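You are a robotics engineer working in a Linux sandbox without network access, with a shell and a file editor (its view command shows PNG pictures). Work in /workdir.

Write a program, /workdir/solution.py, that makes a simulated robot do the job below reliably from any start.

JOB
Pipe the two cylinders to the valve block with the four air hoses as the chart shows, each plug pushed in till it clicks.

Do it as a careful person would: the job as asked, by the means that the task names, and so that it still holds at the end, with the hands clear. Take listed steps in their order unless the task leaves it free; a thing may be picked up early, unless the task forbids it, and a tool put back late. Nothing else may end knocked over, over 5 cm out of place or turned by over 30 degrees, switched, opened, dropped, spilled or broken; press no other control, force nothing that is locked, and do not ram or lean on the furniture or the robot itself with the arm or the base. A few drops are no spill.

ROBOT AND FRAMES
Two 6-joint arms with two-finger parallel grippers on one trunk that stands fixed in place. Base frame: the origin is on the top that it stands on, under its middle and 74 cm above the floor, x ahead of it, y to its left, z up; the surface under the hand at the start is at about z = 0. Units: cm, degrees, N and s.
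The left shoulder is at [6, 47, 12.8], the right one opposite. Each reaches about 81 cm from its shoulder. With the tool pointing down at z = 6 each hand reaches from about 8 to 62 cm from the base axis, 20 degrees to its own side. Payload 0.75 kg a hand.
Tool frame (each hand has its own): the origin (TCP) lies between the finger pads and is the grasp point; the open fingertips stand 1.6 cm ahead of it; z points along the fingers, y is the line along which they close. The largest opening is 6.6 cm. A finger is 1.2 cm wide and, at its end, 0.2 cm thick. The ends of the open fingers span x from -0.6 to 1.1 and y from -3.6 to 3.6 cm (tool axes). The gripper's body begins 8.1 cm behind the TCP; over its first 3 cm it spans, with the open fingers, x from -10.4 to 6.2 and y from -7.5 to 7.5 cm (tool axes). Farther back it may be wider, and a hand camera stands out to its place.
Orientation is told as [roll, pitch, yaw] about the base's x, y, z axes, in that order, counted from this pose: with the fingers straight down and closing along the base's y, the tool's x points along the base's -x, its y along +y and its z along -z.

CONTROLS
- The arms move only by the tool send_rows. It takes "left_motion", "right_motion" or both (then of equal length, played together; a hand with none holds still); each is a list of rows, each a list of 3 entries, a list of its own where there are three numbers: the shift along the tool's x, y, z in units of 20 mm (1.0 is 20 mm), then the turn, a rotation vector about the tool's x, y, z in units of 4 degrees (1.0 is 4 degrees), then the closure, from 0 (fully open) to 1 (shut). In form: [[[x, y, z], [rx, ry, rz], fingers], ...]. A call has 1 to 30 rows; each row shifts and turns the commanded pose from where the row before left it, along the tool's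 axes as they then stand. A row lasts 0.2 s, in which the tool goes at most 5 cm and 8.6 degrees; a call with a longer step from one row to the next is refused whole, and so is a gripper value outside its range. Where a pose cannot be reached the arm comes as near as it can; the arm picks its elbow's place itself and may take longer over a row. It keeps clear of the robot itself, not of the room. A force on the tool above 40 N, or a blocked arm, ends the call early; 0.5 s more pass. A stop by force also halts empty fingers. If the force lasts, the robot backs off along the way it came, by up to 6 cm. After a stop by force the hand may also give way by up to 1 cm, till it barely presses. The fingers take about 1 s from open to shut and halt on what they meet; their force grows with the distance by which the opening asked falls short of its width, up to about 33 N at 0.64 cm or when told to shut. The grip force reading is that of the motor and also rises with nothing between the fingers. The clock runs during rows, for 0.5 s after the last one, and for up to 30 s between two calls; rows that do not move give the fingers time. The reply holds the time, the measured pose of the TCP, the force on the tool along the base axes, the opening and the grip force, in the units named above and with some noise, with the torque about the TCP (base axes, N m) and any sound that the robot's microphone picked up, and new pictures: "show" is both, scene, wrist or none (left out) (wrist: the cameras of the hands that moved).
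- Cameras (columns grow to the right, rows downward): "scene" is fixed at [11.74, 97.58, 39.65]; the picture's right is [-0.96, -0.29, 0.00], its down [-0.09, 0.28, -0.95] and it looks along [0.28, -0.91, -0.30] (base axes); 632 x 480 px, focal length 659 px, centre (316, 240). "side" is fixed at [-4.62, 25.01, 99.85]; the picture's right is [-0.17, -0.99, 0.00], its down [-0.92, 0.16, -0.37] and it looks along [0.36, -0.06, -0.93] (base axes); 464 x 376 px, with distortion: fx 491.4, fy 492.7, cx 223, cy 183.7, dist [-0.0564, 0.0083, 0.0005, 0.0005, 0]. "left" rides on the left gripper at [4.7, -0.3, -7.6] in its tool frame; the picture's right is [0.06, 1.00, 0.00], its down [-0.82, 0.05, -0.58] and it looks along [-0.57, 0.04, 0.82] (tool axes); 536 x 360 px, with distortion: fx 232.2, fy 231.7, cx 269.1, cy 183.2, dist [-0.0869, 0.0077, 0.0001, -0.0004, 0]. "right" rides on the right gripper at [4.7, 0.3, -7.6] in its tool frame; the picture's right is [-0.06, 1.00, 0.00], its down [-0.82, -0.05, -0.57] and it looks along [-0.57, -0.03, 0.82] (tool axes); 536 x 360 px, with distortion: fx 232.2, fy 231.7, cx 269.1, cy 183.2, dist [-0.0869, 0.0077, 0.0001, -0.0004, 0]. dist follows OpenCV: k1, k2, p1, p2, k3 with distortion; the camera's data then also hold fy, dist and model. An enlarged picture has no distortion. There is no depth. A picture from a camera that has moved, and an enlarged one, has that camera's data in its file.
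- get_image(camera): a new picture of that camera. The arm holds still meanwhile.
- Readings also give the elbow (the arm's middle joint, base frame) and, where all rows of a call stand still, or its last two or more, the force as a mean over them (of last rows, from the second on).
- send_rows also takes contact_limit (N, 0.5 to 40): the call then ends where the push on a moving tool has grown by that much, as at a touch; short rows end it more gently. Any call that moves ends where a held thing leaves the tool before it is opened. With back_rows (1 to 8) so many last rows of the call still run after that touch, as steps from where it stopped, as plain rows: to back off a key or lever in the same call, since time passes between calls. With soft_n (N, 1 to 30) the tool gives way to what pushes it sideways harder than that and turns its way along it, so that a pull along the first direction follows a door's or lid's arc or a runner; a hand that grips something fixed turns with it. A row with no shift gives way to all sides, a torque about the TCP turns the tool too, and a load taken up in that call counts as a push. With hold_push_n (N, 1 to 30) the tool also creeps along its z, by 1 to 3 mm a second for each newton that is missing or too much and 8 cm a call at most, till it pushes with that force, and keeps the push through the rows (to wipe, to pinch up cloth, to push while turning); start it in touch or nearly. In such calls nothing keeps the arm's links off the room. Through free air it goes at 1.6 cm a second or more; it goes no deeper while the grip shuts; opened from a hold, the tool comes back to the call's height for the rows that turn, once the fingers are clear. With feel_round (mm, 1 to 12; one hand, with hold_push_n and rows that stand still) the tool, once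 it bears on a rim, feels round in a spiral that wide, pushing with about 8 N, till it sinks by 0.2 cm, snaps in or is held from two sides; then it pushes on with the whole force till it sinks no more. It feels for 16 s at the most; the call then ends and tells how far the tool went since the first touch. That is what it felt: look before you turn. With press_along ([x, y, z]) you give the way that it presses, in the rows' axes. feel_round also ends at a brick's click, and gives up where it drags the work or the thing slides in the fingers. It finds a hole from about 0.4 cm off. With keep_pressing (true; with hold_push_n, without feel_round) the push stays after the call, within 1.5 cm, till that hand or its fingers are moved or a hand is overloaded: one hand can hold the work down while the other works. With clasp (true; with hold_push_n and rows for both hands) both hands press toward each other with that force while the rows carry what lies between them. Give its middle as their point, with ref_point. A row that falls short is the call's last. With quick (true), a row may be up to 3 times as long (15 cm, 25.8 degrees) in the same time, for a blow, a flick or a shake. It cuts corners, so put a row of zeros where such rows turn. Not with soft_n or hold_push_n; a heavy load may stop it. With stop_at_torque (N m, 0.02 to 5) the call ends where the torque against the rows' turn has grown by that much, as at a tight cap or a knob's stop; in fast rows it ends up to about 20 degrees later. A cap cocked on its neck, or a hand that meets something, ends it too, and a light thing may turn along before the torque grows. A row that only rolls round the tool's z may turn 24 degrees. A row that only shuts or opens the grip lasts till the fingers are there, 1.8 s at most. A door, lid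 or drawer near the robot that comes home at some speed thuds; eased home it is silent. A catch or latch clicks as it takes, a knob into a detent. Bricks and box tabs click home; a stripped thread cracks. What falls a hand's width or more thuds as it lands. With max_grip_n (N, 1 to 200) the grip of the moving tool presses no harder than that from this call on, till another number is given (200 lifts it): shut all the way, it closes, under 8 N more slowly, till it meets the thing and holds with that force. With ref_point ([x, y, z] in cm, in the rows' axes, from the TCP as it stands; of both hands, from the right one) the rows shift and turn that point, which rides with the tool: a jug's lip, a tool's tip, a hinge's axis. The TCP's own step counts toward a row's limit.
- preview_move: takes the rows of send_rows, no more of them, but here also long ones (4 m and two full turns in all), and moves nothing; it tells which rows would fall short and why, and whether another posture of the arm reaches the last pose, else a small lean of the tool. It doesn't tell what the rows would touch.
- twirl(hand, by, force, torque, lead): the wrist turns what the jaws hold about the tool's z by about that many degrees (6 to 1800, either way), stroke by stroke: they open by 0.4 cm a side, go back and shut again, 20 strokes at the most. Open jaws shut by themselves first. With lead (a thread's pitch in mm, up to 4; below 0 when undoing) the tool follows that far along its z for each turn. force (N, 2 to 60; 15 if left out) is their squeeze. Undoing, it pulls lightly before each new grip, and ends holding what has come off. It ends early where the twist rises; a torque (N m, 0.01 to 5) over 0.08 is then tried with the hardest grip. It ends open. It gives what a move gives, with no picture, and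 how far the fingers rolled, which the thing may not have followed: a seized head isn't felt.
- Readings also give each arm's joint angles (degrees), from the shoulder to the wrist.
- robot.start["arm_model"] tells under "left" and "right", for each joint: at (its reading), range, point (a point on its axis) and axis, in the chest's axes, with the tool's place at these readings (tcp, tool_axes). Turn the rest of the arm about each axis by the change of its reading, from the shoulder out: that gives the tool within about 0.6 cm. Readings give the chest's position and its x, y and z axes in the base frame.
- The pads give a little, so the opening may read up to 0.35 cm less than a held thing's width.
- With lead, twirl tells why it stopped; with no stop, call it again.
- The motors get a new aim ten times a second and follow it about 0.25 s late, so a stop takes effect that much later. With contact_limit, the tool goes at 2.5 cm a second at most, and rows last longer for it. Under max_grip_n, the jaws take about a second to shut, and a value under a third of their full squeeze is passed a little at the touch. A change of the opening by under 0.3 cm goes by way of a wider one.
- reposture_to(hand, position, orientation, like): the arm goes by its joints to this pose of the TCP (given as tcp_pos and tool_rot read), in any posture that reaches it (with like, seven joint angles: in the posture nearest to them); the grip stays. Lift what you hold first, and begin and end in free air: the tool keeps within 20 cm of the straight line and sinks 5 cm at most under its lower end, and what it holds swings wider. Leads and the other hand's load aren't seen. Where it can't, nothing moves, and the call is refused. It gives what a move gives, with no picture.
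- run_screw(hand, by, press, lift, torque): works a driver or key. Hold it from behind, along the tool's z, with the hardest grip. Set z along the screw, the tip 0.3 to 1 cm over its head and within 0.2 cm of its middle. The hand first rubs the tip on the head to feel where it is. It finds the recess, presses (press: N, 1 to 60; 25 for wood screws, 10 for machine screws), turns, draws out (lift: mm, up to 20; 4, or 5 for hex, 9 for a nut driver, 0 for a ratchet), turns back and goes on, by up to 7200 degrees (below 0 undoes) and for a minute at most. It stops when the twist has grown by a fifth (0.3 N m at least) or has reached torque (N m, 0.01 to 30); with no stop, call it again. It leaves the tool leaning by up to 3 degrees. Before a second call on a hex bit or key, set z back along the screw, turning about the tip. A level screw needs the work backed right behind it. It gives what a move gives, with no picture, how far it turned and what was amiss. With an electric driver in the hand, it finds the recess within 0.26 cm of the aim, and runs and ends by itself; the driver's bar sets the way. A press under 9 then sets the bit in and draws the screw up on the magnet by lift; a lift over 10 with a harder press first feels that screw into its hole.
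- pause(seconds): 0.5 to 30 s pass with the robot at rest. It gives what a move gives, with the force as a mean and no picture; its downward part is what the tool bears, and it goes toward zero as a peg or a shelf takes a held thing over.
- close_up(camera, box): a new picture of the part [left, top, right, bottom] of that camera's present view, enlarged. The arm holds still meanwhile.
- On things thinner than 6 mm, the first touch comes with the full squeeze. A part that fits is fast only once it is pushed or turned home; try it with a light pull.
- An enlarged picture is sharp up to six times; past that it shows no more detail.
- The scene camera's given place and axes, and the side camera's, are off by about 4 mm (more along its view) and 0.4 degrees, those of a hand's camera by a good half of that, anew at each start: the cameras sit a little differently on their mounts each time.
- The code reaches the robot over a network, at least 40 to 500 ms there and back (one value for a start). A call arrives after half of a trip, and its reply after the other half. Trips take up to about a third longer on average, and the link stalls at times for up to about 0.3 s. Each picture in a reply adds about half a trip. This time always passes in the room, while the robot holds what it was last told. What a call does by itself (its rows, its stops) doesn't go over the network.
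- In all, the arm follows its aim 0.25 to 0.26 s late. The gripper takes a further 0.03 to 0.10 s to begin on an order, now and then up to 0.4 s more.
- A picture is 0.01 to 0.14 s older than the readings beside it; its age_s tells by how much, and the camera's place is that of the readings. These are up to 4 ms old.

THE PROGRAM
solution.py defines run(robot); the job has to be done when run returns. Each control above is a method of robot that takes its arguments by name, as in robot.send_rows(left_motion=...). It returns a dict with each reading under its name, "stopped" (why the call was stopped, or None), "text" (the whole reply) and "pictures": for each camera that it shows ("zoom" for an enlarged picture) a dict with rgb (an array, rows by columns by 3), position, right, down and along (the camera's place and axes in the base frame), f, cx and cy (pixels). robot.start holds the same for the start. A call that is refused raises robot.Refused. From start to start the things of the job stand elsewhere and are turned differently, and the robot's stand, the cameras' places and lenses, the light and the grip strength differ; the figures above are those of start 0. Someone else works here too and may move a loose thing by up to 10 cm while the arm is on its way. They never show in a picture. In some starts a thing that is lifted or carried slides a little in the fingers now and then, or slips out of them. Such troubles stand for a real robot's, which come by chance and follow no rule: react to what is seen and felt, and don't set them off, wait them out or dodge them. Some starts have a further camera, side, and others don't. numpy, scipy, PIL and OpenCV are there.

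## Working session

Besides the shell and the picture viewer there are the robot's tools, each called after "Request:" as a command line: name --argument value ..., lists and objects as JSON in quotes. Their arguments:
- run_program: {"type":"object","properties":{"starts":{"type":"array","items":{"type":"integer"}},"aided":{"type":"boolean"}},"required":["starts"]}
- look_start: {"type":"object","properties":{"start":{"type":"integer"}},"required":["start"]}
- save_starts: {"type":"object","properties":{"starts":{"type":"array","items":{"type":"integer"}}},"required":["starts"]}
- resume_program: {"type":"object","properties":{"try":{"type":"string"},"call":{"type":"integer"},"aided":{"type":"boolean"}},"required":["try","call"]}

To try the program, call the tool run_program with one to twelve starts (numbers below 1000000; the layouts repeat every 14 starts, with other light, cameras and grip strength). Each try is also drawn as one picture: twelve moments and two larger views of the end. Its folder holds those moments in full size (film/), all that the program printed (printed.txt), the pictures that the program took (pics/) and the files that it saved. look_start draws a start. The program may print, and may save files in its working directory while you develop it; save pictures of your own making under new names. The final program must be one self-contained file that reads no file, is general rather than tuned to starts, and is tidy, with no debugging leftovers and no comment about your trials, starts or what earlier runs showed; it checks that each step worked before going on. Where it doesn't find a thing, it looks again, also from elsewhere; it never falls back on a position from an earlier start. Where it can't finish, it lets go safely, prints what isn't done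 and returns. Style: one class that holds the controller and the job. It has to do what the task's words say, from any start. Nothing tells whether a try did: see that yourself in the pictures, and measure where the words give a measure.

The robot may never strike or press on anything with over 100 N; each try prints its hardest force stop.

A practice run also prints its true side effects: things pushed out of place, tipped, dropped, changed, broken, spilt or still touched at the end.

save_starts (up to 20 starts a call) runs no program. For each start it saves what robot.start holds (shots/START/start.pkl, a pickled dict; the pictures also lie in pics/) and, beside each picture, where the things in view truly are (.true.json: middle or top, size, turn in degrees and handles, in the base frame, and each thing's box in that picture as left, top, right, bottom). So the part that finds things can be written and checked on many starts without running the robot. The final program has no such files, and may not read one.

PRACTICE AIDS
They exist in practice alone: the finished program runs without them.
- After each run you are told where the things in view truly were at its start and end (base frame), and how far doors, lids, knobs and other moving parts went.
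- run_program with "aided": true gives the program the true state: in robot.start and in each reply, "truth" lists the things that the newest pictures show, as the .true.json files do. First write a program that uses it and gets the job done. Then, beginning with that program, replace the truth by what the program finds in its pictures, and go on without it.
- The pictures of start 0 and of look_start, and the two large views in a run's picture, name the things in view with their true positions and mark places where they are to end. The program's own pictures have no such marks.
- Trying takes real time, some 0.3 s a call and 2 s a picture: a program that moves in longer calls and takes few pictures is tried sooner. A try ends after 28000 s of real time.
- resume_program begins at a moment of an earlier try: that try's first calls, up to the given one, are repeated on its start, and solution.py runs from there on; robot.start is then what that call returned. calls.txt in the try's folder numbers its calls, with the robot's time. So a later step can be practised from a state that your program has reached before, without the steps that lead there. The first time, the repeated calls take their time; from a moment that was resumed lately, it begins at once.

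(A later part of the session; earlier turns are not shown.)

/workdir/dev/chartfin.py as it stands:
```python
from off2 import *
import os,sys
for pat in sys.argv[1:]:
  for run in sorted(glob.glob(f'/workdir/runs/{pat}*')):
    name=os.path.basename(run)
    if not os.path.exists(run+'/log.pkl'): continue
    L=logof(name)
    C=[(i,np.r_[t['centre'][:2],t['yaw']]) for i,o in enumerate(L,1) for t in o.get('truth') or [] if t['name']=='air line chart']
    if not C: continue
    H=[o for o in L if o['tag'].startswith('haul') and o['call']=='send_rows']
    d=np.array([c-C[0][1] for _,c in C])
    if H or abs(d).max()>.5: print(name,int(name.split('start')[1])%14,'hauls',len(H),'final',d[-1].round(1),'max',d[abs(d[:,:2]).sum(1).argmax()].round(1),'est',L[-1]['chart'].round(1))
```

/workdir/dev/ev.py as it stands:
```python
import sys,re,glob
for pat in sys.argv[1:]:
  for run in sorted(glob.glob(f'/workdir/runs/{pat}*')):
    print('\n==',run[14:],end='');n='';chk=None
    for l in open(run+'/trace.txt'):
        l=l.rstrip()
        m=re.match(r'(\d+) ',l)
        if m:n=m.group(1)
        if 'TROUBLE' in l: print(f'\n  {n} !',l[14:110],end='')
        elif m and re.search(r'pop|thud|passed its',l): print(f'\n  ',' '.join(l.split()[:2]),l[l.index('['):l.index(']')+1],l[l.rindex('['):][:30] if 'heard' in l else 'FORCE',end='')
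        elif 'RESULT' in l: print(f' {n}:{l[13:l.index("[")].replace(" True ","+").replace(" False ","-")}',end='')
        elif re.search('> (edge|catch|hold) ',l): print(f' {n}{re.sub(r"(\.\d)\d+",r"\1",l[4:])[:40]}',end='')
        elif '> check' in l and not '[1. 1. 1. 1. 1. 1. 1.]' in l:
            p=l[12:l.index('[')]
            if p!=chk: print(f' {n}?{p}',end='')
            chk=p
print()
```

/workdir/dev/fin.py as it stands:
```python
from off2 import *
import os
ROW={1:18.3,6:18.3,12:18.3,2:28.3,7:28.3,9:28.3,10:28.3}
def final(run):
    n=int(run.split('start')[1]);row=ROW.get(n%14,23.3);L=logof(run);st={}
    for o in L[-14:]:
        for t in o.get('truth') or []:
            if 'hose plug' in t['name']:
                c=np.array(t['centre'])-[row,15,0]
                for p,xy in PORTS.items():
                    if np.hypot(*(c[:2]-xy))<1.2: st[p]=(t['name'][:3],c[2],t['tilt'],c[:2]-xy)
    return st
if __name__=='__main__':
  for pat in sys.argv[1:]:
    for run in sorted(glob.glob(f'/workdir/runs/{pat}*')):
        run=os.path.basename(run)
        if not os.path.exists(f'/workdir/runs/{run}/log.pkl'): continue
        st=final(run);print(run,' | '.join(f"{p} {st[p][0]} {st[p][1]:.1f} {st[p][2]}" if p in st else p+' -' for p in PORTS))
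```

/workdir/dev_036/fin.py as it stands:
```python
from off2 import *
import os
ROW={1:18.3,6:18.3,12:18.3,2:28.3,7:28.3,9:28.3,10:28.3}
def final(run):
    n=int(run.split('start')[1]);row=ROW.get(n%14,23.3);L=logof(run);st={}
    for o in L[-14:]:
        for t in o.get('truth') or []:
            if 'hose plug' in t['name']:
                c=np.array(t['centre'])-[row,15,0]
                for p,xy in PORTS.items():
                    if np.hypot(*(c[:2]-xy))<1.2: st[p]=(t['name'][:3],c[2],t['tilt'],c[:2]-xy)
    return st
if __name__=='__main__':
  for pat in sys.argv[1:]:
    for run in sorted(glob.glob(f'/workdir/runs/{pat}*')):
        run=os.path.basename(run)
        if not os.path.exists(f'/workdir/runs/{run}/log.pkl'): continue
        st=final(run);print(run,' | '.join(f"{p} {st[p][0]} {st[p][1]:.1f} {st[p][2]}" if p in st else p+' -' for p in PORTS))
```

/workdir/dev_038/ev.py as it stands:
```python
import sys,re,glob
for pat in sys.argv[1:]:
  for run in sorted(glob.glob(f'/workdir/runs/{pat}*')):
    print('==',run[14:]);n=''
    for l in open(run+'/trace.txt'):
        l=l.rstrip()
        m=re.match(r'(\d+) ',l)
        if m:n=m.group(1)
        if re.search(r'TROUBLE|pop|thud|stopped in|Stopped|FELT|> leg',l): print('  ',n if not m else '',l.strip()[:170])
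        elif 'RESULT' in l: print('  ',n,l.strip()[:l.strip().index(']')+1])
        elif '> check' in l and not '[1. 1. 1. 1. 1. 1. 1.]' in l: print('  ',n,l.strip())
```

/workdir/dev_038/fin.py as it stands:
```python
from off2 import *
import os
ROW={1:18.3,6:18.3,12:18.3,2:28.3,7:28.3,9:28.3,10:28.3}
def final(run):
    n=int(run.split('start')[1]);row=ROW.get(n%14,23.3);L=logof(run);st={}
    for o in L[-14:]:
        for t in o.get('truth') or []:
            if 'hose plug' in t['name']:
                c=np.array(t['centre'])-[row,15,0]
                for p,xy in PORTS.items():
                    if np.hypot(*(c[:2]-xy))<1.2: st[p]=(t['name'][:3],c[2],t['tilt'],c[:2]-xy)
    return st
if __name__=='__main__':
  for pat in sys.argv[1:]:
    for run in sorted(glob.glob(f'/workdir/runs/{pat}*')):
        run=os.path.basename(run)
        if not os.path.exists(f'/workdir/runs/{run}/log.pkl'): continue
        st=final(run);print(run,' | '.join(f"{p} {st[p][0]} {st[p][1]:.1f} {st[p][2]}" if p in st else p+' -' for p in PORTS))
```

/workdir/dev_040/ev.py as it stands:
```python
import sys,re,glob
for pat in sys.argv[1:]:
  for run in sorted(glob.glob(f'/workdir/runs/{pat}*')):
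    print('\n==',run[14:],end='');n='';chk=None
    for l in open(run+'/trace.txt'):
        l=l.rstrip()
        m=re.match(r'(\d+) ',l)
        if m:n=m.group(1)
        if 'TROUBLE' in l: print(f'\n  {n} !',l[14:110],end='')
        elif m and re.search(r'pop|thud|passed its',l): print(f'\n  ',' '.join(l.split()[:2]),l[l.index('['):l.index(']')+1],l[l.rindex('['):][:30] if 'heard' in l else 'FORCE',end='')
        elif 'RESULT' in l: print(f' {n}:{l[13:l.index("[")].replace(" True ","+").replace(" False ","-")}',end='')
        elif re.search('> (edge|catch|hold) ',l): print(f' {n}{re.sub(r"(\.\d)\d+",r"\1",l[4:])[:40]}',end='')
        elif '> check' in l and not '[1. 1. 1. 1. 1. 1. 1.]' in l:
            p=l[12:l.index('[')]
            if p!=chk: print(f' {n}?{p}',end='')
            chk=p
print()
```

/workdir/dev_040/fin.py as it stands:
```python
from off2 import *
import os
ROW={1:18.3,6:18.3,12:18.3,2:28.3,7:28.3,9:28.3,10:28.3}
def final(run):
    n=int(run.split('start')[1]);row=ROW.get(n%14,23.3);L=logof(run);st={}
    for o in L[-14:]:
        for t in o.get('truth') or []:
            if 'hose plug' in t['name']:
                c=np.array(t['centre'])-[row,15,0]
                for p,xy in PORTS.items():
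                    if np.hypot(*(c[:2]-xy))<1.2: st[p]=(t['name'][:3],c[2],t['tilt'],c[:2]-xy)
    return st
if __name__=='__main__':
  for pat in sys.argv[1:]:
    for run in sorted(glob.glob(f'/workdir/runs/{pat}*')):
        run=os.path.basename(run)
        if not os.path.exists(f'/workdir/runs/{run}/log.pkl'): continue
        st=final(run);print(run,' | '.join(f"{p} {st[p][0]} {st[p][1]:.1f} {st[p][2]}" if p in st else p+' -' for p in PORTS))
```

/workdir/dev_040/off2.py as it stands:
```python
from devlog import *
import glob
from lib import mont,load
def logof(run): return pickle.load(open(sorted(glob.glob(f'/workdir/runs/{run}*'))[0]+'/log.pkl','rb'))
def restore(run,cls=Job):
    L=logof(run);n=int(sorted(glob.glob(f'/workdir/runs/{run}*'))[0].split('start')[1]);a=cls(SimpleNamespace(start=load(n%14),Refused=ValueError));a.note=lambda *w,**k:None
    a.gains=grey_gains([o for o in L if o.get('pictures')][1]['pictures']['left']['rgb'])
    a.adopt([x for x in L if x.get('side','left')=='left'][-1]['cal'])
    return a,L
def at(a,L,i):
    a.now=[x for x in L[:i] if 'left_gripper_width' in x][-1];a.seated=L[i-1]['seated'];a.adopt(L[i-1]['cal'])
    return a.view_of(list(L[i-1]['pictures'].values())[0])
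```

Request:
run_program --starts '[45,46,49,51,53,54,55,61]' --aided true

```text
start 45: the program ran to its end; ended at 544 s after 324 calls; force stops 0; side effects: none; picture: runs/042_start45/film.png
truly, at the start (base frame, cm): blue air hose middle [45.2, 23.9, 0.3]; blue hose plug middle [48.9, 44.6, 0.6], turned 170.0 degrees; blue hose plug middle [41.8, 3.2, 0.6], turned -9.0 degrees; yellow air hose middle [36.4, 24.7, 0.3]; yellow hose plug middle [35.2, 45.6, 0.6], turned 3.0 degrees; yellow hose plug middle [37.3, 3.7, 0.6], turned -177.0 degrees; red air hose middle [44.5, 9.1, 0.4]; red hose plug middle [43.8, 30.0, 0.7], turned -159.0 degrees; red hose plug middle [43.7, -11.9, 0.6], turned -4.0 degrees; black air hose middle [41.8, 16.9, 0.3]; black hose plug middle [43.4, 37.8, 0.7], turned 175.0 degrees; black hose plug middle [40.4, -4.0, 0.7], turned -3.0 degrees; plug-in relay middle [31.8, -22.8, 2.0], turned -90.0 degrees; red fuse middle [25.8, -22.8, 1.9], turned -90.0 degrees; terminal plug middle [19.8, -26.0, 1.7], turned -90.0 degrees; plug-in relay middle [31.8, -27.6, 2.0], turned -90.0 degrees
truly, at the end (base frame, cm): blue air hose middle [31.9, 21.9, 8.7]; blue hose plug middle [23.3, 20.3, 5.9], turned -32.0 degrees; blue hose plug middle [29.0, 31.5, 5.9], turned 36.0 degrees; yellow air hose middle [19.6, 4.4, 8.9]; yellow hose plug middle [23.3, 16.7, 5.9], turned -12.0 degrees; yellow hose plug middle [22.4, -1.5, 5.9], turned 99.0 degrees; red air hose middle [19.4, 18.5, 8.0]; red hose plug middle [22.6, 31.5, 5.9], turned 43.0 degrees; red hose plug middle [23.3, 13.1, 5.9], turned -28.0 degrees; black air hose middle [32.7, 3.6, 9.3]; black hose plug middle [28.9, -1.5, 5.8], turned -29.0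 degrees; black hose plug middle [23.3, 9.5, 5.9], turned 89.0 degrees; power converter middle [25.8, -37.2, 1.8], turned -90.0 degrees; plug-in relay middle [31.8, -37.2, 2.0], turned -90.0 degrees; logic card middle [25.8, -32.4, 2.3], turned -90.0 degrees; terminal plug middle [19.8, -34.0, 1.7], turned -90.0 degrees
DONE {'LIFT DOWN': 'black', 'LIFT UP': 'yellow', '4': 'black', '3': 'red', '2': 'yellow', '1': 'blue', 'LID DOWN': 'blue', 'LID UP': 'red'} 0

start 46: the program ran to its end; ended at 625 s after 434 calls; force stops 0; side effects: none; picture: runs/042_start46/film.png
truly, at the start (base frame, cm): blue air hose middle [41.7, 24.6, 0.5]; blue hose plug middle [38.7, 45.0, 0.7], turned 14.0 degrees; blue hose plug middle [38.8, 4.2, 0.7], turned 168.0 degrees; yellow air hose middle [39.7, 7.8, 0.4]; yellow hose plug middle [34.8, 27.7, 0.6], turned 25.0 degrees; yellow hose plug middle [40.5, -13.1, 0.6], turned -179.0 degrees; red air hose middle [47.7, 21.3, 0.4]; red hose plug middle [50.6, 42.0, 0.7], turned 176.0 degrees; red hose plug middle [45.5, 0.6, 0.6], turned -5.0 degrees; black air hose middle [38.0, 13.6, 0.4]; black hose plug middle [46.9, 32.2, 0.7], turned 147.0 degrees; black hose plug middle [36.0, -6.7, 0.6], turned 7.0 degrees; plug-in relay middle [31.8, -37.2, 2.0], turned -90.0 degrees; relay unit chassis middle [30.3, -56.0, 4.1], turned -90.0 degrees; plug-in relay middle [31.8, -32.4, 2.0], turned -90.0 degrees; power converter middle [25.8, -37.2, 1.8], turned -90.0 degrees
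truly, at the end (base frame, cm): blue air hose middle [31.7, 21.6, 8.8]; blue hose plug middle [23.3, 20.3, 5.9], turned -166.0 degrees; blue hose plug middle [29.0, 31.5, 5.9], turned 138.0 degrees; yellow air hose middle [20.5, 3.3, 8.3]; yellow hose plug middle [23.3, 16.7, 5.9], turned 0.0 degrees; yellow hose plug middle [22.5, -1.6, 5.8], turned 61.0 degrees; red air hose middle [19.8, 22.9, 8.1]; red hose plug middle [22.6, 31.5, 5.9], turned 77.0 degrees; red hose plug middle [23.3, 13.1, 5.9], turned -33.0 degrees; black air hose middle [32.7, 3.5, 10.0]; black hose plug middle [28.9, -1.6, 5.9], turned -31.0 degrees; black hose plug middle [23.3, 9.5, 5.9], turned 103.0 degrees; power converter middle [25.8, -37.2, 1.8], turned -90.0 degrees; logic card middle [25.8, -32.4, 2.3], turned -90.0 degrees; plug-in relay middle [31.8, -37.2, 2.0], turned -90.0 degrees; terminal plug middle [19.8, -34.0, 1.7], turned -90.0 degrees
DONE {'LIFT DOWN': 'black', 'LIFT UP': 'yellow', '4': 'black', '3': 'red', '2': 'yellow', '1': 'blue', 'LID DOWN': 'blue', 'LID UP': 'red'} 0

start 49: the program ran to its end; ended at 563 s after 350 calls; force stops 0; side effects: none; picture: runs/042_start49/film.png
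truly, at the start (base frame, cm): blue air hose middle [48.4, 15.0, 0.3]; blue hose plug middle [48.5, 36.0, 0.6], turned 180.0 degrees; blue hose plug middle [48.5, -6.0, 0.6], turned 0.0 degrees; yellow air hose middle [41.0, 15.4, 0.3]; yellow hose plug middle [41.0, 36.4, 0.6], turned 0.0 degrees; yellow hose plug middle [40.8, -5.6, 0.6], turned 180.0 degrees; red air hose middle [51.8, 15.0, 0.3]; red hose plug middle [51.7, 36.0, 0.6], turned 0.0 degrees; red hose plug middle [51.7, -6.0, 0.6], turned 180.0 degrees; black air hose middle [45.0, 19.3, 0.3]; black hose plug middle [44.8, 40.3, 0.7], turned -180.0 degrees; black hose plug middle [45.1, -1.7, 0.7], turned 0.0 degrees; plug-in relay middle [36.8, -22.8, 2.0], turned -90.0 degrees; red fuse middle [30.8, -22.8, 1.9], turned -90.0 degrees; plug-in relay middle [36.8, -27.6, 2.0], turned -90.0 degrees; yellow fuse middle [30.8, -27.6, 1.9], turned -90.0 degrees
truly, at the end (base frame, cm): blue air hose middle [36.9, 21.9, 8.0]; blue hose plug middle [28.4, 20.3, 5.9], turned -22.0 degrees; blue hose plug middle [34.0, 31.5, 5.9], turned 20.0 degrees; yellow air hose middle [25.1, 4.1, 8.3]; yellow hose plug middle [28.3, 16.8, 5.8], turned -18.0 degrees; yellow hose plug middle [27.5, -1.5, 5.8], turned 106.0 degrees; red air hose middle [24.2, 17.8, 8.4]; red hose plug middle [27.5, 31.4, 5.9], turned -109.0 degrees; red hose plug middle [28.3, 13.2, 5.8], turned 150.0 degrees; black air hose middle [37.8, 3.5, 9.1]; black hose plug middle [33.9, -1.5, 5.8], turned -30.0 degrees; black hose plug middle [28.3, 9.5, 5.8], turned 88.0 degrees; power converter middle [30.8, -37.2, 1.8], turned -90.0 degrees; terminal plug middle [24.8, -34.0, 1.7], turned -90.0 degrees; logic card middle [30.8, -32.4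, 2.3], turned -90.0 degrees; plug-in relay middle [36.8, -37.2, 2.0], turned -90.0 degrees
    > TROUBLE the plug has slipped in the fingers
DONE {'LIFT DOWN': 'black', 'LIFT UP': 'yellow', '4': 'black', '3': 'red', '2': 'yellow', '1': 'blue', 'LID DOWN': 'blue', 'LID UP': 'red'} 0

start 51: the program ran to its end; ended at 575 s after 391 calls; force stops 0; side effects: none; picture: runs/042_start51/film.png
truly, at the start (base frame, cm): blue air hose middle [51.1, 8.7, 0.3]; blue hose plug middle [48.7, 29.5, 0.6], turned -173.0 degrees; blue hose plug middle [53.6, -12.1, 0.6], turned 6.0 degrees; yellow air hose middle [39.5, 23.5, 0.3]; yellow hose plug middle [37.3, 44.3, 0.6], turned 6.0 degrees; yellow hose plug middle [41.6, 2.6, 0.6], turned -174.0 degrees; red air hose middle [47.7, 21.9, 0.3]; red hose plug middle [44.8, 42.7, 0.6], turned -171.0 degrees; red hose plug middle [49.1, 1.0, 0.6], turned -1.0 degrees; black air hose middle [47.1, 11.2, 0.3]; black hose plug middle [44.4, 32.0, 0.7], turned -173.0 degrees; black hose plug middle [49.9, -9.6, 0.7], turned 8.0 degrees; plug-in relay middle [36.8, -22.8, 2.0], turned -90.0 degrees; red fuse middle [30.8, -22.8, 1.9], turned -90.0 degrees; plug-in relay middle [36.8, -27.6, 2.0], turned -90.0 degrees; yellow fuse middle [30.8, -27.6, 1.9], turned -90.0 degrees
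truly, at the end (base frame, cm): blue air hose middle [36.6, 21.7, 8.0]; blue hose plug middle [28.3, 20.3, 5.9], turned -35.0 degrees; blue hose plug middle [34.0, 31.5, 5.9], turned 33.0 degrees; yellow air hose middle [25.0, 3.7, 8.3]; yellow hose plug middle [28.3, 16.7, 5.9], turned -19.0 degrees; yellow hose plug middle [27.5, -1.5, 5.8], turned 90.0 degrees; red air hose middle [24.6, 18.1, 8.1]; red hose plug middle [27.6, 31.5, 5.9], turned -106.0 degrees; red hose plug middle [28.3, 13.1, 5.9], turned 150.0 degrees; black air hose middle [37.9, 3.6, 9.9]; black hose plug middle [34.0, -1.6, 5.9], turned -31.0 degrees; black hose plug middle [28.3, 9.5, 5.9], turned 104.0 degrees; terminal plug middle [24.8, -34.0, 1.7], turned -90.0 degrees; power converter middle [30.8, -37.2, 1.8], turned -90.0 degrees; logic card middle [30.8, -32.4, 2.3], turned -90.0 degrees; plug-in relay middle [36.8, -37.2, 2.0], turned -90.0 degrees
DONE {'LIFT DOWN': 'black', 'LIFT UP': 'yellow', '4': 'black', '3': 'red', '2': 'yellow', '1': 'blue', 'LID DOWN': 'blue', 'LID UP': 'red'} 0

start 53: the program ran to its end; ended at 875 s after 615 calls; force stops 1, the hardest at 40 N; side effects: none; picture: runs/042_start53/film.png
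truly, at the start (base frame, cm): blue air hose middle [44.1, 6.8, 0.3]; blue hose plug middle [43.0, 27.7, 0.6], turned -177.0 degrees; blue hose plug middle [45.4, -14.2, 0.6], turned 3.0 degrees; yellow air hose middle [35.5, 14.9, 1.4]; yellow hose plug middle [31.8, 34.9, 1.9], turned -104.0 degrees; yellow hose plug middle [36.7, -5.9, 0.6], turned 0.0 degrees; red air hose middle [47.7, 21.4, 0.4]; red hose plug middle [50.2, 42.1, 0.7], turned -16.0 degrees; red hose plug middle [45.5, 0.7, 0.7], turned 173.0 degrees; black air hose middle [38.0, 23.2, 0.3]; black hose plug middle [36.0, 44.1, 0.6], turned -171.0 degrees; black hose plug middle [40.0, 2.3, 0.6], turned 5.0 degrees; plug-in relay middle [31.8, -37.2, 2.0], turned -90.0 degrees; relay unit chassis middle [30.3, -56.0, 4.1], turned -90.0 degrees; plug-in relay middle [31.8, -32.4, 2.0], turned -90.0 degrees; power converter middle [25.8, -37.2, 1.8], turned -90.0 degrees
truly, at the end (base frame, cm): blue air hose middle [31.2, 21.2, 7.5]; blue hose plug middle [23.3, 20.3, 5.9], turned -51.0 degrees; blue hose plug middle [29.0, 31.5, 5.9], turned 55.0 degrees; yellow air hose middle [19.1, 4.8, 8.9]; yellow hose plug middle [23.3, 16.8, 5.9], turned -105.0 degrees; yellow hose plug middle [22.5, -1.5, 5.8], turned 133.0 degrees; red air hose middle [19.4, 22.0, 8.4]; red hose plug middle [22.6, 31.5, 5.9], turned 59.0 degrees; red hose plug middle [23.3, 13.1, 5.9], turned 18.0 degrees; black air hose middle [32.5, 2.8, 8.6]; black hose plug middle [29.0, -1.6, 5.9], turned -16.0 degrees; black hose plug middle [23.3, 9.5, 5.9], turned 57.0 degrees; power converter middle [25.8, -37.2, 1.8], turned -90.0 degrees; plug-in relay middle [31.8, -37.2, 2.0], turned -90.0 degrees; logic card middle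 [25.8, -32.4, 2.3], turned -90.0 degrees; terminal plug middle [19.8, -34.0, 1.7], turned -90.0 degrees
    > TROUBLE another hose was taken along
    > TROUBLE another hose was taken along
    > TROUBLE stopped in row 1 (left hand): the force on the tool passed its limit at 40 N (the readings are from after the stop); the commanded pose DONE {'LIFT DOWN': 'black', 'LIFT UP': 'yellow', '4': 'black', '3': 'red', '2': 'yellow', '1': 'blue', 'LID DOWN': 'blue', 'LID UP': 'red'} 0

start 54: the program ran to its end; ended at 620 s after 440 calls; force stops 0; side effects: none; picture: runs/042_start54/film.png
truly, at the start (base frame, cm): blue air hose middle [38.4, 15.0, 0.3]; blue hose plug middle [38.5, 36.0, 0.6], turned 180.0 degrees; blue hose plug middle [38.5, -6.0, 0.6], turned 0.0 degrees; yellow air hose middle [29.7, 7.4, 0.3]; yellow hose plug middle [30.9, 28.3, 0.6], turned -4.0 degrees; yellow hose plug middle [28.3, -13.6, 0.6], turned 176.0 degrees; red air hose middle [41.8, 15.0, 0.3]; red hose plug middle [41.7, 36.0, 0.6], turned 0.0 degrees; red hose plug middle [41.7, -6.0, 0.6], turned 180.0 degrees; black air hose middle [34.4, 21.0, 0.3]; black hose plug middle [32.5, 41.9, 0.7], turned -175.0 degrees; black hose plug middle [36.4, 0.1, 0.7], turned 5.0 degrees; leaflet middle [52.2, -63.0, 13.3], turned -90.0 degrees; plug-in relay middle [26.8, -37.2, 2.0], turned -90.0 degrees; main board middle [38.8, -30.0, 2.5], turned -90.0 degrees; relay unit chassis middle [25.3, -56.0, 4.1], turned -90.0 degrees
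truly, at the end (base frame, cm): blue air hose middle [27.0, 22.2, 11.1]; blue hose plug middle [18.3, 20.3, 5.9], turned -20.0 degrees; blue hose plug middle [24.0, 31.5, 5.9], turned 23.0 degrees; yellow air hose middle [14.7, 4.1, 7.7]; yellow hose plug middle [18.3, 16.7, 5.9], turned -19.0 degrees; yellow hose plug middle [17.5, -1.6, 5.9], turned -52.0 degrees; red air hose middle [22.6, 23.7, 13.2]; red hose plug middle [17.5, 31.4, 5.9], turned 40.0 degrees; red hose plug middle [18.2, 13.1, 5.9], turned 174.0 degrees; black air hose middle [27.3, 2.6, 7.5]; black hose plug middle [23.8, -1.5, 5.9], turned -45.0 degrees; black hose plug middle [18.3, 9.5, 5.9], turned 115.0 degrees; plug-in relay middle [26.8, -37.2, 2.0], turned -90.0 degrees; power converter middle [20.8, -37.2, 1.8], turned -90.0 degrees; plug-in relay middle [26.8, -32.4, 2.0], turned -90.0 degrees; logic card middle [20.8, -32.4, 2.3], turned -90.0 degrees
    > TROUBLE the plug sits too awkwardly in the fingers
DONE {'LIFT DOWN': 'black', 'LIFT UP': 'yellow', '4': 'black', '3': 'red', '2': 'yellow', '1': 'blue', 'LID DOWN': 'blue', 'LID UP': 'red'} 0

start 55: the program ran to its end; ended at 597 s after 382 calls; force stops 0; side effects: none; picture: runs/042_start55/film.png
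truly, at the start (base frame, cm): blue air hose middle [43.4, 15.0, 0.3]; blue hose plug middle [43.2, 35.9, 0.6], turned -175.0 degrees; blue hose plug middle [43.5, -6.0, 0.6], turned 1.0 degrees; yellow air hose middle [36.5, 13.3, 0.3]; yellow hose plug middle [36.3, 34.2, 0.6], turned 0.0 degrees; yellow hose plug middle [36.6, -7.7, 0.6], turned -180.0 degrees; red air hose middle [41.1, 26.9, 0.4]; red hose plug middle [40.8, 47.7, 0.6], turned -172.0 degrees; red hose plug middle [41.0, 6.2, 0.6], turned 7.0 degrees; black air hose middle [40.0, 15.0, 0.3]; black hose plug middle [40.0, 36.0, 0.7], turned -180.0 degrees; black hose plug middle [40.0, -6.0, 0.7], turned 1.0 degrees; plug-in relay middle [31.8, -22.8, 2.0], turned -90.0 degrees; red fuse middle [25.8, -22.8, 1.9], turned -90.0 degrees; terminal plug middle [19.8, -26.0, 1.7], turned -90.0 degrees; plug-in relay middle [31.8, -27.6, 2.0], turned -90.0 degrees
truly, at the end (base frame, cm): blue air hose middle [32.0, 22.0, 8.4]; blue hose plug middle [23.3, 20.3, 5.9], turned -22.0 degrees; blue hose plug middle [29.0, 31.5, 5.9], turned 23.0 degrees; yellow air hose middle [20.0, 3.9, 8.4]; yellow hose plug middle [23.3, 16.7, 5.9], turned -16.0 degrees; yellow hose plug middle [22.5, -1.6, 5.9], turned 99.0 degrees; red air hose middle [18.7, 17.9, 8.9]; red hose plug middle [22.5, 31.4, 6.0], turned -113.0 degrees; red hose plug middle [23.2, 13.2, 5.9], turned 133.0 degrees; black air hose middle [32.7, 3.9, 10.5]; black hose plug middle [28.9, -1.6, 5.9], turned -26.0 degrees; black hose plug middle [23.3, 9.6, 5.8], turned 106.0 degrees; power converter middle [25.8, -37.2, 1.8], turned -90.0 degrees; logic card middle [25.8, -32.4, 2.3], turned -90.0 degrees; plug-in relay middle [31.8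, -37.2, 2.0], turned -90.0 degrees; terminal plug middle [19.8, -34.0, 1.7], turned -90.0 degrees
    > TROUBLE another hose was taken along
DONE {'LIFT DOWN': 'black', 'LIFT UP': 'yellow', '4': 'black', '3': 'red', '2': 'yellow', '1': 'blue', 'LID DOWN': 'blue', 'LID UP': 'red'} 0

start 61: the program ran to its end; ended at 1070 s after 606 calls; force stops 1, the hardest at 41 N; side effects: none; picture: runs/042_start61/film.png
truly, at the start (base frame, cm): blue air hose middle [47.0, 8.8, 0.4]; blue hose plug middle [42.5, 29.0, 0.6], turned -158.0 degrees; blue hose plug middle [52.3, -11.0, 0.7], turned 14.0 degrees; yellow air hose middle [36.9, 22.0, 0.3]; yellow hose plug middle [37.1, 43.0, 0.6], turned -1.0 degrees; yellow hose plug middle [36.5, 1.1, 0.6], turned 179.0 degrees; red air hose middle [46.2, 20.1, 0.3]; red hose plug middle [45.8, 41.0, 0.6], turned 2.0 degrees; red hose plug middle [46.4, -0.8, 0.6], turned -179.0 degrees; black air hose middle [40.4, 20.5, 0.3]; black hose plug middle [40.6, 41.5, 0.7], turned 179.0 degrees; black hose plug middle [40.1, -0.5, 0.7], turned -1.0 degrees; plug-in relay middle [31.8, -22.8, 2.0], turned -90.0 degrees; red fuse middle [25.8, -22.8, 1.9], turned -90.0 degrees; plug-in relay middle [31.8, -27.6, 2.0], turned -90.0 degrees; yellow fuse middle [25.8, -27.6, 1.9], turned -90.0 degrees
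truly, at the end (base frame, cm): blue air hose middle [24.2, 21.5, 7.5]; blue hose plug middle [29.0, 31.5, 5.9], turned -68.0 degrees; blue hose plug middle [23.3, 20.3, 5.9], turned -74.0 degrees; yellow air hose middle [20.8, 4.2, 9.3]; yellow hose plug middle [23.2, 16.8, 5.9], turned -3.0 degrees; yellow hose plug middle [22.5, -1.6, 5.9], turned 133.0 degrees; red air hose middle [19.1, 17.8, 7.9]; red hose plug middle [22.5, 31.4, 5.9], turned -106.0 degrees; red hose plug middle [23.2, 13.1, 5.9], turned 96.0 degrees; black air hose middle [32.7, 4.0, 10.7]; black hose plug middle [28.9, -1.5, 5.8], turned -24.0 degrees; black hose plug middle [23.3, 9.5, 5.9], turned 107.0 degrees; power converter middle [25.8, -37.2, 1.8], turned -90.0 degrees; logic card middle [25.8, -32.4, 2.3], turned -90.0 degrees; plug-in relay middle [31.8, -37.2, 2.0], turned -90.0 degrees; terminal plug middle [19.8, -34.0, 1.7], turned -90.0 degrees
    > TROUBLE stopped in row 3 (left hand): the held thing left the tool; the commanded pose is now the measured one
    > TROUBLE the plug is out of reach
    > TROUBLE the plug is not held well
    > TROUBLE another hose was taken along
    > TROUBLE another hose was taken along
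DONE {'LIFT DOWN': 'black', 'LIFT UP': 'yellow', '4': 'black', '3': 'red', '2': 'yellow', '1': 'blue', 'LID DOWN': 'blue', 'LID UP': 'red'} 0
```

```bash
cd /workdir; cp -r dev dev_042; cd dev; python chartfin.py 042; python fin.py 042 2>&1 | tail -12; grep -n -B14 -A10 "TROUBLE stopped" ../runs/042_start53/trace.txt | cut -c1-220 | head -80
```

```text
042_start46 4 hauls 31 final [ 1.7 -0.3 -2. ] max [-3.2  3.1  5. ] est [26.6  0.  -1.7]
042_start49 7 hauls 0 final [ 0.5 -1.   0. ] max [ 0.5 -1.   0. ] est [25.2 -1.3  0.1]
042_start53 11 hauls 24 final [ 0.5 -0.5 -1. ] max [-3.1  2.3  4. ] est [25.6 -0.5 -0.5]
042_start61 5 hauls 9 final [1.2 1.1 3. ] max [1.5 2.9 2. ] est [26.4  0.6  2.1]
042_start45 1 blu 5.9 3 | 2 yel 5.9 2 | 3 red 5.9 3 | 4 bla 5.9 3 | LID DOWN blu 5.9 3 | LID UP red 5.9 3 | LIFT DOWN bla 5.8 1 | LIFT UP yel 5.9 3
042_start46 1 blu 5.9 3 | 2 yel 5.9 3 | 3 red 5.9 4 | 4 bla 5.9 3 | LID DOWN blu 5.9 4 | LID UP red 5.9 3 | LIFT DOWN bla 5.9 2 | LIFT UP yel 5.8 2
042_start49 1 blu 5.9 3 | 2 yel 5.8 1 | 3 red 5.8 2 | 4 bla 5.8 2 | LID DOWN blu 5.9 4 | LID UP red 5.9 3 | LIFT DOWN bla 5.8 2 | LIFT UP yel 5.8 2
042_start51 1 blu 5.9 3 | 2 yel 5.9 3 | 3 red 5.9 3 | 4 bla 5.9 3 | LID DOWN blu 5.9 4 | LID UP red 5.9 2 | LIFT DOWN bla 5.9 3 | LIFT UP yel 5.8 1
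042_start53 1 blu 5.9 4 | 2 yel 5.9 1 | 3 red 5.9 4 | 4 bla 5.9 3 | LID DOWN blu 5.9 3 | LID UP red 5.9 3 | LIFT DOWN bla 5.9 3 | LIFT UP yel 5.8 1
042_start54 1 blu 5.9 3 | 2 yel 5.9 3 | 3 red 5.9 4 | 4 bla 5.9 2 | LID DOWN blu 5.9 4 | LID UP red 5.9 3 | LIFT DOWN bla 5.9 2 | LIFT UP yel 5.9 4
042_start55 1 blu 5.9 3 | 2 yel 5.9 3 | 3 red 5.9 3 | 4 bla 5.8 2 | LID DOWN blu 5.9 4 | LID UP red 6.0 3 | LIFT DOWN bla 5.9 3 | LIFT UP yel 5.9 3
042_start61 1 blu 5.9 3 | 2 yel 5.9 2 | 3 red 5.9 3 | 4 bla 5.9 3 | LID DOWN blu 5.9 3 | LID UP red 5.9 3 | LIFT DOWN bla 5.8 2 | LIFT UP yel 5.9 2
651-428 PIC sighted_plugs<find_plug ('blue', array([0. , 5.3, 5.9]), 4)  
652-    > plug 1.18 [19.76 27.05  0.65] 64 0 (0.0, True)
653-429 close_in<find_plug 629.6 [19.23 26.31  8.8 ] F [0.3, 0.0, 1.3] w 6.59   
654-430 PIC close_in<find_plug ('blue', array([19.8, 27.1,  0.7]), 90)  
655-    > near 1.22 [42.3  42.6   0.65] [0.44 0.9  0.  ]
656-431 PIC measure_lying<close_in ('blue', array([19.8, 27.1,  0.7]), 90)  
657-    > lying [42.39 42.58  0.43] [ 0.42  0.91 -0.  ] 1.0 clutter [0.4  0.   0.06]
658-432 part_hoses<close_in 632.7 [21.03 29.26  3.72] F [0.1, -1.0, 1.2] w 0.66   
659-433 creep<set_down 633.6 [20.96 29.26  2.87] F [-3.9, 1.3, 1.3] w 0.66   
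660-434 set_down<part_hoses 634.6 [21.27 29.14  2.28] F [-5.6, 1.9, 5.9] w 0.6   
661-435 set_down<part_hoses 635.5 [21.04 29.13  1.56] F [0.3, 0.6, 1.9] w 0.65   
662-436 set_down<part_hoses 636.5 [21.03 29.14  1.45] F [0.8, -1.0, 4.8] w 0.66   
663-    > down [ 0.05 -0.04 -0.02]
664-437 part_hoses<close_in 637.8 [20.17 29.57  1.63] F [2.6, -0.4, -0.8] w 3.71  stopped in row 1 (left hand): the force on the tool passed its limit at 40 N (the readings 
665:    > TROUBLE stopped in row 1 (left hand): the force on the tool passed its limit at 40 N (the readings are from after the stop); the commanded pose is now the measured one
666-At 638 s: stopped in row 1 (left hand): the force on the tool passed its limit at 40 N (the readings are from after the stop); the commanded pose is now the measured one
667-438 lead<relax 639.0 [19.96 29.68  1.65] F [-4.7, 1.8, 5.4] w 4.27   
668-439 let_go<connect 640.1 [20.02 29.62  1.64] F [-1.8, -0.1, 0.5] w 2.39   
669-440 let_go<connect 641.3 [19.98 29.65  7.11] F [-0.3, -0.2, -3.9] w 2.39   
670-441 sighted_plugs<find_plug 647.0 [12.95 18.98 29.13] F [-0.5, -0.2, -2.7] w 6.58   
671-442 PIC sighted_plugs<find_plug ('blue', array([0. , 5.3, 5.9]), 4)  
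672-    > plug 1.12 [19.68 27.07  0.65] 64 1 (0.0, True)
673-443 close_in<find_plug 652.6 [19.21 26.09  8.82] F [1.3, -1.6, 2.4] w 6.58   
674-444 PIC close_in<find_plug ('blue', array([19.8, 27.1,  0.7]), 90)  
675-    > near 1.19 [42.39 42.62  0.65] [0.44 0.9  0.  ]
```

```bash
cd /workdir/dev; python ev.py 042_start61 | cut -c1-200 | head -150
```

```text
== 042_start61 21> edge blue 0.8 4.0 -26.3 36> catch 1.1 [ -0.1 -19.1   0.3 ] 36> hold [23.8 -3.9  0.3 ] [ 0.0  1.   -0.
   111 take<gather [ 10.32 -17.69   2.29] FORCE
  111 ! stopped in row 3 (left hand): the force on the tool passed its limit at 41 N (the readings are f
  143 ! stopped in row 3 (left hand): the held thing left the tool; the commanded pose is now the measur
  164 ! the plug is out of reach 195:LIFT DOWN+ 226:4+
  262 ! the plug is not held well
  325 ! another hose was taken along
  380 ! another hose was taken along 413:2+ 450:LIFT UP+ 485:1+ 515:LID DOWN+ 550:LID UP+ 584:3+
```

```bash
cd /workdir/dev; awk '/^95 /,/^170 /' ../runs/042_start61/trace.txt | cut -c1-200
```

```text
95 PIC sighted_plugs<find_plug ('red', array([22.6, 26.1,  0.7]), 90)  
96 sighted_plugs<find_plug 197.4 [-5.9   4.35 29.49] F [-1.8, 3.6, -3.0] w 6.6   
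97 PIC sighted_plugs<find_plug ('blue', array([ 11.5, -11.1,   0.7]), 90)  
98 close_in<find_plug 201.9 [ 11.55 -10.55   8.52] F [-3.8, 3.8, 0.7] w 6.6   
99 PIC close_in<find_plug ('blue', array([ 11.5, -11.1,   0.7]), 90)  
    > near 1.01 [33.66 -3.62  0.65] [ 0.31 -0.95  0.  ]
100 close_in<find_plug 210.4 [ 11.24 -15.26   8.72] F [-2.1, 3.7, -0.3] w 6.6   
101 close_in<find_plug 213.5 [ 11.24 -17.05   8.83] F [-2.5, 5.8, -0.6] w 6.6   
102 PIC close_in<find_plug ('blue', array([ 11.8, -17.4,   0.7]), 90)  
    > near 1.18 [33.64 -3.61  0.65] [ 0.31 -0.95  0.  ]
103 PIC measure_lying<close_in ('blue', array([ 11.8, -17.4,   0.7]), 90)  
    > lying [33.67 -3.63  0.47] [ 0.31 -0.95  0.  ] 0.98 clutter [0. 0. 0.]
    > grasp 5.7 42 65 1
104 take<gather 218.0 [ 11.32 -17.08   3.82] F [0.3, 0.3, 2.3] w 3.69   
105 PIC measure_lying<take ('blue', array([ 11.8, -17.4,   0.7]), 90)  
    > lying [33.71 -3.61  0.54] [ 0.31 -0.95  0.  ] 0.96 clutter [0. 0. 0.]
106 creep<set_down 220.0 [ 11.25 -16.95   2.97] F [-2.4, 4.6, 1.1] w 3.69   
107 set_down<take 221.2 [ 11.39 -17.12   2.36] F [-2.1, 5.6, 2.3] w 3.69   
108 set_down<take 222.4 [ 11.31 -17.33   2.27] F [-1.9, 4.4, 6.3] w 3.67   
109 set_down<take 223.5 [ 10.77 -17.63   1.81] F [-2.1, -1.8, 7.3] w 3.67   
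    > down [-0.51 -0.58  0.18]
110 take<gather 224.8 [ 10.44 -17.92   1.62] F [-0.2, -7.5, 5.6] w 2.5   
111 take<gather 226.3 [ 10.32 -17.69   2.29] F [-3.0, 3.6, 4.4] w 2.34  stopped in row 3 (left hand): the force on the tool passed its limit at 41 N (the readings 
    > TROUBLE stopped in row 3 (left hand): the force on the tool passed its limit at 41 N (the readings are from after the stop); the commanded pose is now the measured one
At 226 s: stopped in row 3 (left hand): the force on the tool passed its limit at 41 N (the readings are from after the stop); the commanded pose is now the measured one
112 lead<relax 227.5 [ 10.32 -17.68   2.3 ] F [-1.4, 0.5, 5.0] w 2.33   
113 lay_down<let_go 229.8 [ 10.23 -17.74   7.92] F [0.5, -1.3, 1.8] w 0.01  stopped in row 4 (left hand): the held thing left the tool; the commanded pose is now the  
114 let_go<gather 231.3 [ 10.3  -17.6    7.56] F [1.1, -2.1, 0.9] w 2.4   
115 let_go<gather 232.7 [ 10.37 -17.36  12.11] F [0.2, -0.6, -3.2] w 2.4   
116 sighted_plugs<find_plug 239.9 [12.72 14.32 28.1 ] F [3.4, -2.1, 2.6] w 6.61   
117 sighted_plugs<find_plug 241.8 [13.13 19.2  29.02] F [3.9, -1.8, 2.3] w 6.61   
118 PIC sighted_plugs<find_plug ('black', array([17.2, 24.2,  0.7]), 90)  
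    > plug 0.94 [ 10.29 -10.86   1.45] 88 0 (2.7, True)
    > plug 0.65 [14.77 -3.57  0.65] 40 0 False
119 sighted_plugs<find_plug 245.0 [13.73 31.13 26.98] F [4.4, -1.4, 2.0] w 6.61   
120 PIC sighted_plugs<find_plug ('yellow', array([13.8, 27.4,  0.7]), 90)  
121 sighted_plugs<find_plug 248.7 [14.07  3.66 26.5 ] F [-4.4, 3.2, -3.7] w 6.61   
122 PIC sighted_plugs<find_plug ('blue', array([ 10.4, -11.4,   0.7]), 90)  
    > plug 1.15 [ 11.15 -18.19   0.65] -72 0 (5.6, True)
    > plug 0.66 [23.13 -5.08  0.65] 64 0 False
    > plug 0.64 [14.77 -3.69  0.65] 40 0 False
    > plug 0.63 [ 10.31 -11.14   1.45] -104 0 False
123 sighted_plugs<find_plug 252.5 [ 1.86 15.92 30.1 ] F [3.4, -0.8, 2.4] w 6.61   
124 PIC sighted_plugs<find_plug ('yellow', array([13.8, 27.4,  0.7]), 90)  
    > plug 0.98 [ 10.07 -10.92   1.45] 96 0 (3.7, True)
    > plug 0.82 [ 11.16 -18.2    0.65] -72 0 (5.5, True)
    > plug 0.64 [11.37 -7.95  0.65] 88 0 False
125 sighted_plugs<find_plug 256.4 [ 3.79 -3.8  27.58] F [-3.3, 5.0, -3.6] w 6.61   
126 PIC sighted_plugs<find_plug ('blue', array([ 10.4, -11.4,   0.7]), 90)  
    > plug 0.84 [ 10.11 -11.19   1.45] -104 0 (0.9, True)
    > plug 0.64 [14.79 -9.47  0.65] 24 0 False
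    > plug 0.64 [14.8  -3.71  0.65] 40 0 False
127 sighted_plugs<find_plug 261.0 [19.54 27.99 25.67] F [-3.9, -0.2, -1.3] w 6.61   
128 PIC sighted_plugs<find_plug ('red', array([22.6, 26.1,  0.7]), 90)  
129 sighted_plugs<find_plug 265.3 [-5.69  3.96 29.53] F [-1.4, 2.8, -3.7] w 6.61   
130 PIC sighted_plugs<find_plug ('blue', array([ 10.4, -11.4,   0.7]), 90)  
131 close_in<find_plug 273.8 [  8.96 -15.63  10.55] F [-1.9, 3.5, 0.9] w 6.61   
132 close_in<find_plug 275.6 [ 10.47 -17.62   8.57] F [-2.1, 5.7, -0.7] w 6.61   
133 PIC close_in<find_plug ('blue', array([ 11.1, -17.9,   0.7]), 89)  
    > near 1.19 [33.02 -4.31  0.65] [ 0.31 -0.95  0.  ]
134 PIC measure_lying<close_in ('blue', array([ 11.1, -17.9,   0.7]), 89)  
    > lying [32.95 -4.17  0.51] [ 0.29 -0.96 -0.  ] 1.0 clutter [0. 0. 0.]
    > grasp 8.7 42 90 1
135 take<gather 280.4 [ 11.45 -17.6    3.92] F [-4.1, 6.3, 0.0] w 3.7   
136 PIC measure_lying<take ('blue', array([ 11.1, -17.9,   0.7]), 89)  
    > lying [33.03 -4.17  0.69] [ 0.3  -0.95 -0.  ] 0.94 clutter [0. 0. 0.]
137 creep<set_down 282.3 [ 11.11 -17.83   3.52] F [-2.9, 3.5, 1.1] w 3.7   
138 creep<set_down 283.5 [ 10.88 -17.6    2.91] F [-3.2, 5.6, -0.3] w 3.7   
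139 set_down<take 284.6 [ 11.19 -17.72   2.38] F [-5.0, 6.2, 1.3] w 3.7   
140 set_down<take 285.8 [ 11.18 -17.83   2.19] F [-3.5, 2.5, 5.0] w 3.65   
141 set_down<take 286.9 [ 11.18 -17.87   2.14] F [-1.4, 0.3, 6.3] w 3.65   
    > down [-0.03 -0.3   0.3 ]
142 take<gather 288.4 [ 11.57 -17.58   1.74] F [-2.3, 3.5, 4.8] w 1.17   
143 take<gather 290.3 [ 11.98 -17.34   7.42] F [2.2, -2.7, 1.2] w 0.0  stopped in row 3 (left hand): the held thing left the tool; the commanded pose is now the  
    > TROUBLE stopped in row 3 (left hand): the held thing left the tool; the commanded pose is now the measured one
At 290 s: stopped in row 3 (left hand): the held thing left the tool; the commanded pose is now the measured one
144 lead<relax 291.4 [ 11.97 -17.34   7.39] F [1.3, -2.5, 1.6] w 0.0   
145 let_go<gather 292.9 [ 11.93 -17.36   7.37] F [-0.5, -0.6, 0.2] w 2.42   
146 let_go<gather 294.3 [ 12.05 -17.38  12.92] F [-5.3, 8.1, -1.3] w 2.42   
147 sighted_plugs<find_plug 301.5 [12.64 16.48 28.14] F [4.9, -1.4, 1.5] w 6.57   
148 sighted_plugs<find_plug 303.0 [12.59 19.12 29.15] F [4.2, -2.2, 2.0] w 6.57   
149 PIC sighted_plugs<find_plug ('black', array([17.2, 24.2,  0.7]), 90)  
    > plug 0.8 [ 10.03 -11.02   1.45] -88 0 (1.5, True)
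    > plug 0.71 [ 10.5  -16.96   1.45] 96 0 (4.9, False)
    > plug 0.63 [20.43 -3.58  0.65] -8 0 False
150 sighted_plugs<find_plug 306.5 [13.88 31.31 26.94] F [3.8, 0.2, 2.8] w 6.57   
151 PIC sighted_plugs<find_plug ('yellow', array([13.8, 27. ,  0.7]), 90)  
152 sighted_plugs<find_plug 310.2 [13.65  3.66 26.72] F [-3.7, 3.4, -2.8] w 6.57   
153 PIC sighted_plugs<find_plug ('blue', array([ 10.2, -11.5,   0.7]), 90)  
    > plug 0.86 [ 10.84 -18.03   0.65] -64 1 (6.6, False)
    > plug 0.79 [ 10.   -11.14   1.45] -96 0 (0.9, True)
    > plug 0.63 [20.55 -3.69  0.65] -8 0 False
    > plug 0.63 [21.25 -6.07  0.65] 48 0 False
154 sighted_plugs<find_plug 314.3 [ 2.13 16.02 29.91] F [2.9, -2.0, 2.3] w 6.57   
155 PIC sighted_plugs<find_plug ('yellow', array([13.8, 27. ,  0.7]), 90)  
    > plug 1.07 [  9.83 -11.07   1.45] -88 0 (1.8, True)
    > plug 0.64 [ 9.88 -7.31  1.45] 104 0 False
156 sighted_plugs<find_plug 317.8 [ 3.93 -4.13 27.75] F [-2.6, 5.7, -3.7] w 6.57   
157 PIC sighted_plugs<find_plug ('blue', array([ 10.2, -11.5,   0.7]), 90)  
    > plug 0.99 [  9.86 -11.38   1.45] -88 0 (1.7, True)
    > plug 0.67 [11.2  -4.94  0.65] -144 0 False
158 sighted_plugs<find_plug 322.4 [19.69 28.   25.63] F [-3.7, 0.1, -2.1] w 6.57   
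159 PIC sighted_plugs<find_plug ('red', array([22.6, 26.1,  0.7]), 90)  
160 sighted_plugs<find_plug 326.5 [-5.84  4.06 29.62] F [-0.7, 3.9, -3.1] w 6.57   
161 PIC sighted_plugs<find_plug ('blue', array([ 10.2, -11.5,   0.7]), 90)  
162 close_in<find_plug 331.6 [  9.7  -10.21   9.38] F [-2.4, 2.9, 1.1] w 6.57   
163 PIC close_in<find_plug ('blue', array([ 10.2, -11.5,   0.7]), 90)  
    > near 1.01 [32.25  2.25  1.45] [ 0.03 -1.    0.  ]
164 PIC measure_lying<close_in ('blue', array([ 10.2, -11.5,   0.7]), 90)  
    > lying [32.21  2.35  0.47] [-0.04 -1.   -0.  ] 0.8 clutter [0. 0. 0.]
    > TROUBLE the plug is out of reach
At 332 s: the plug is out of reach
165 lead<relax 336.2 [  9.71 -10.27   9.4 ] F [-1.0, 0.3, -0.1] w 6.57   
166 let_go<gather 337.9 [  9.69 -10.29   9.4 ] F [1.1, -1.2, 0.1] w 2.4   
167 let_go<gather 339.2 [  9.53 -10.29  15.1 ] F [0.4, -0.6, -2.3] w 2.4   
168 sighted_plugs<find_plug 344.0 [13.09 18.96 29.04] F [0.6, 0.2, -2.4] w 6.58   
169 PIC sighted_plugs<find_plug ('black', array([17.2, 24.2,  0.7]), 90)  
    > plug 1.15 [17.26 24.32  0.65] 72 0 (0.0, True)
    > plug 0.69 [ 16.92 -17.46   0.65] 80 0 False
    > plug 0.65 [ 10.1  -14.49   1.45] 104 0 False
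170 close_in<find_plug 349.7 [16.95 23.7   8.98] F [0.5, -1.3, 1.4] w 6.58   
```

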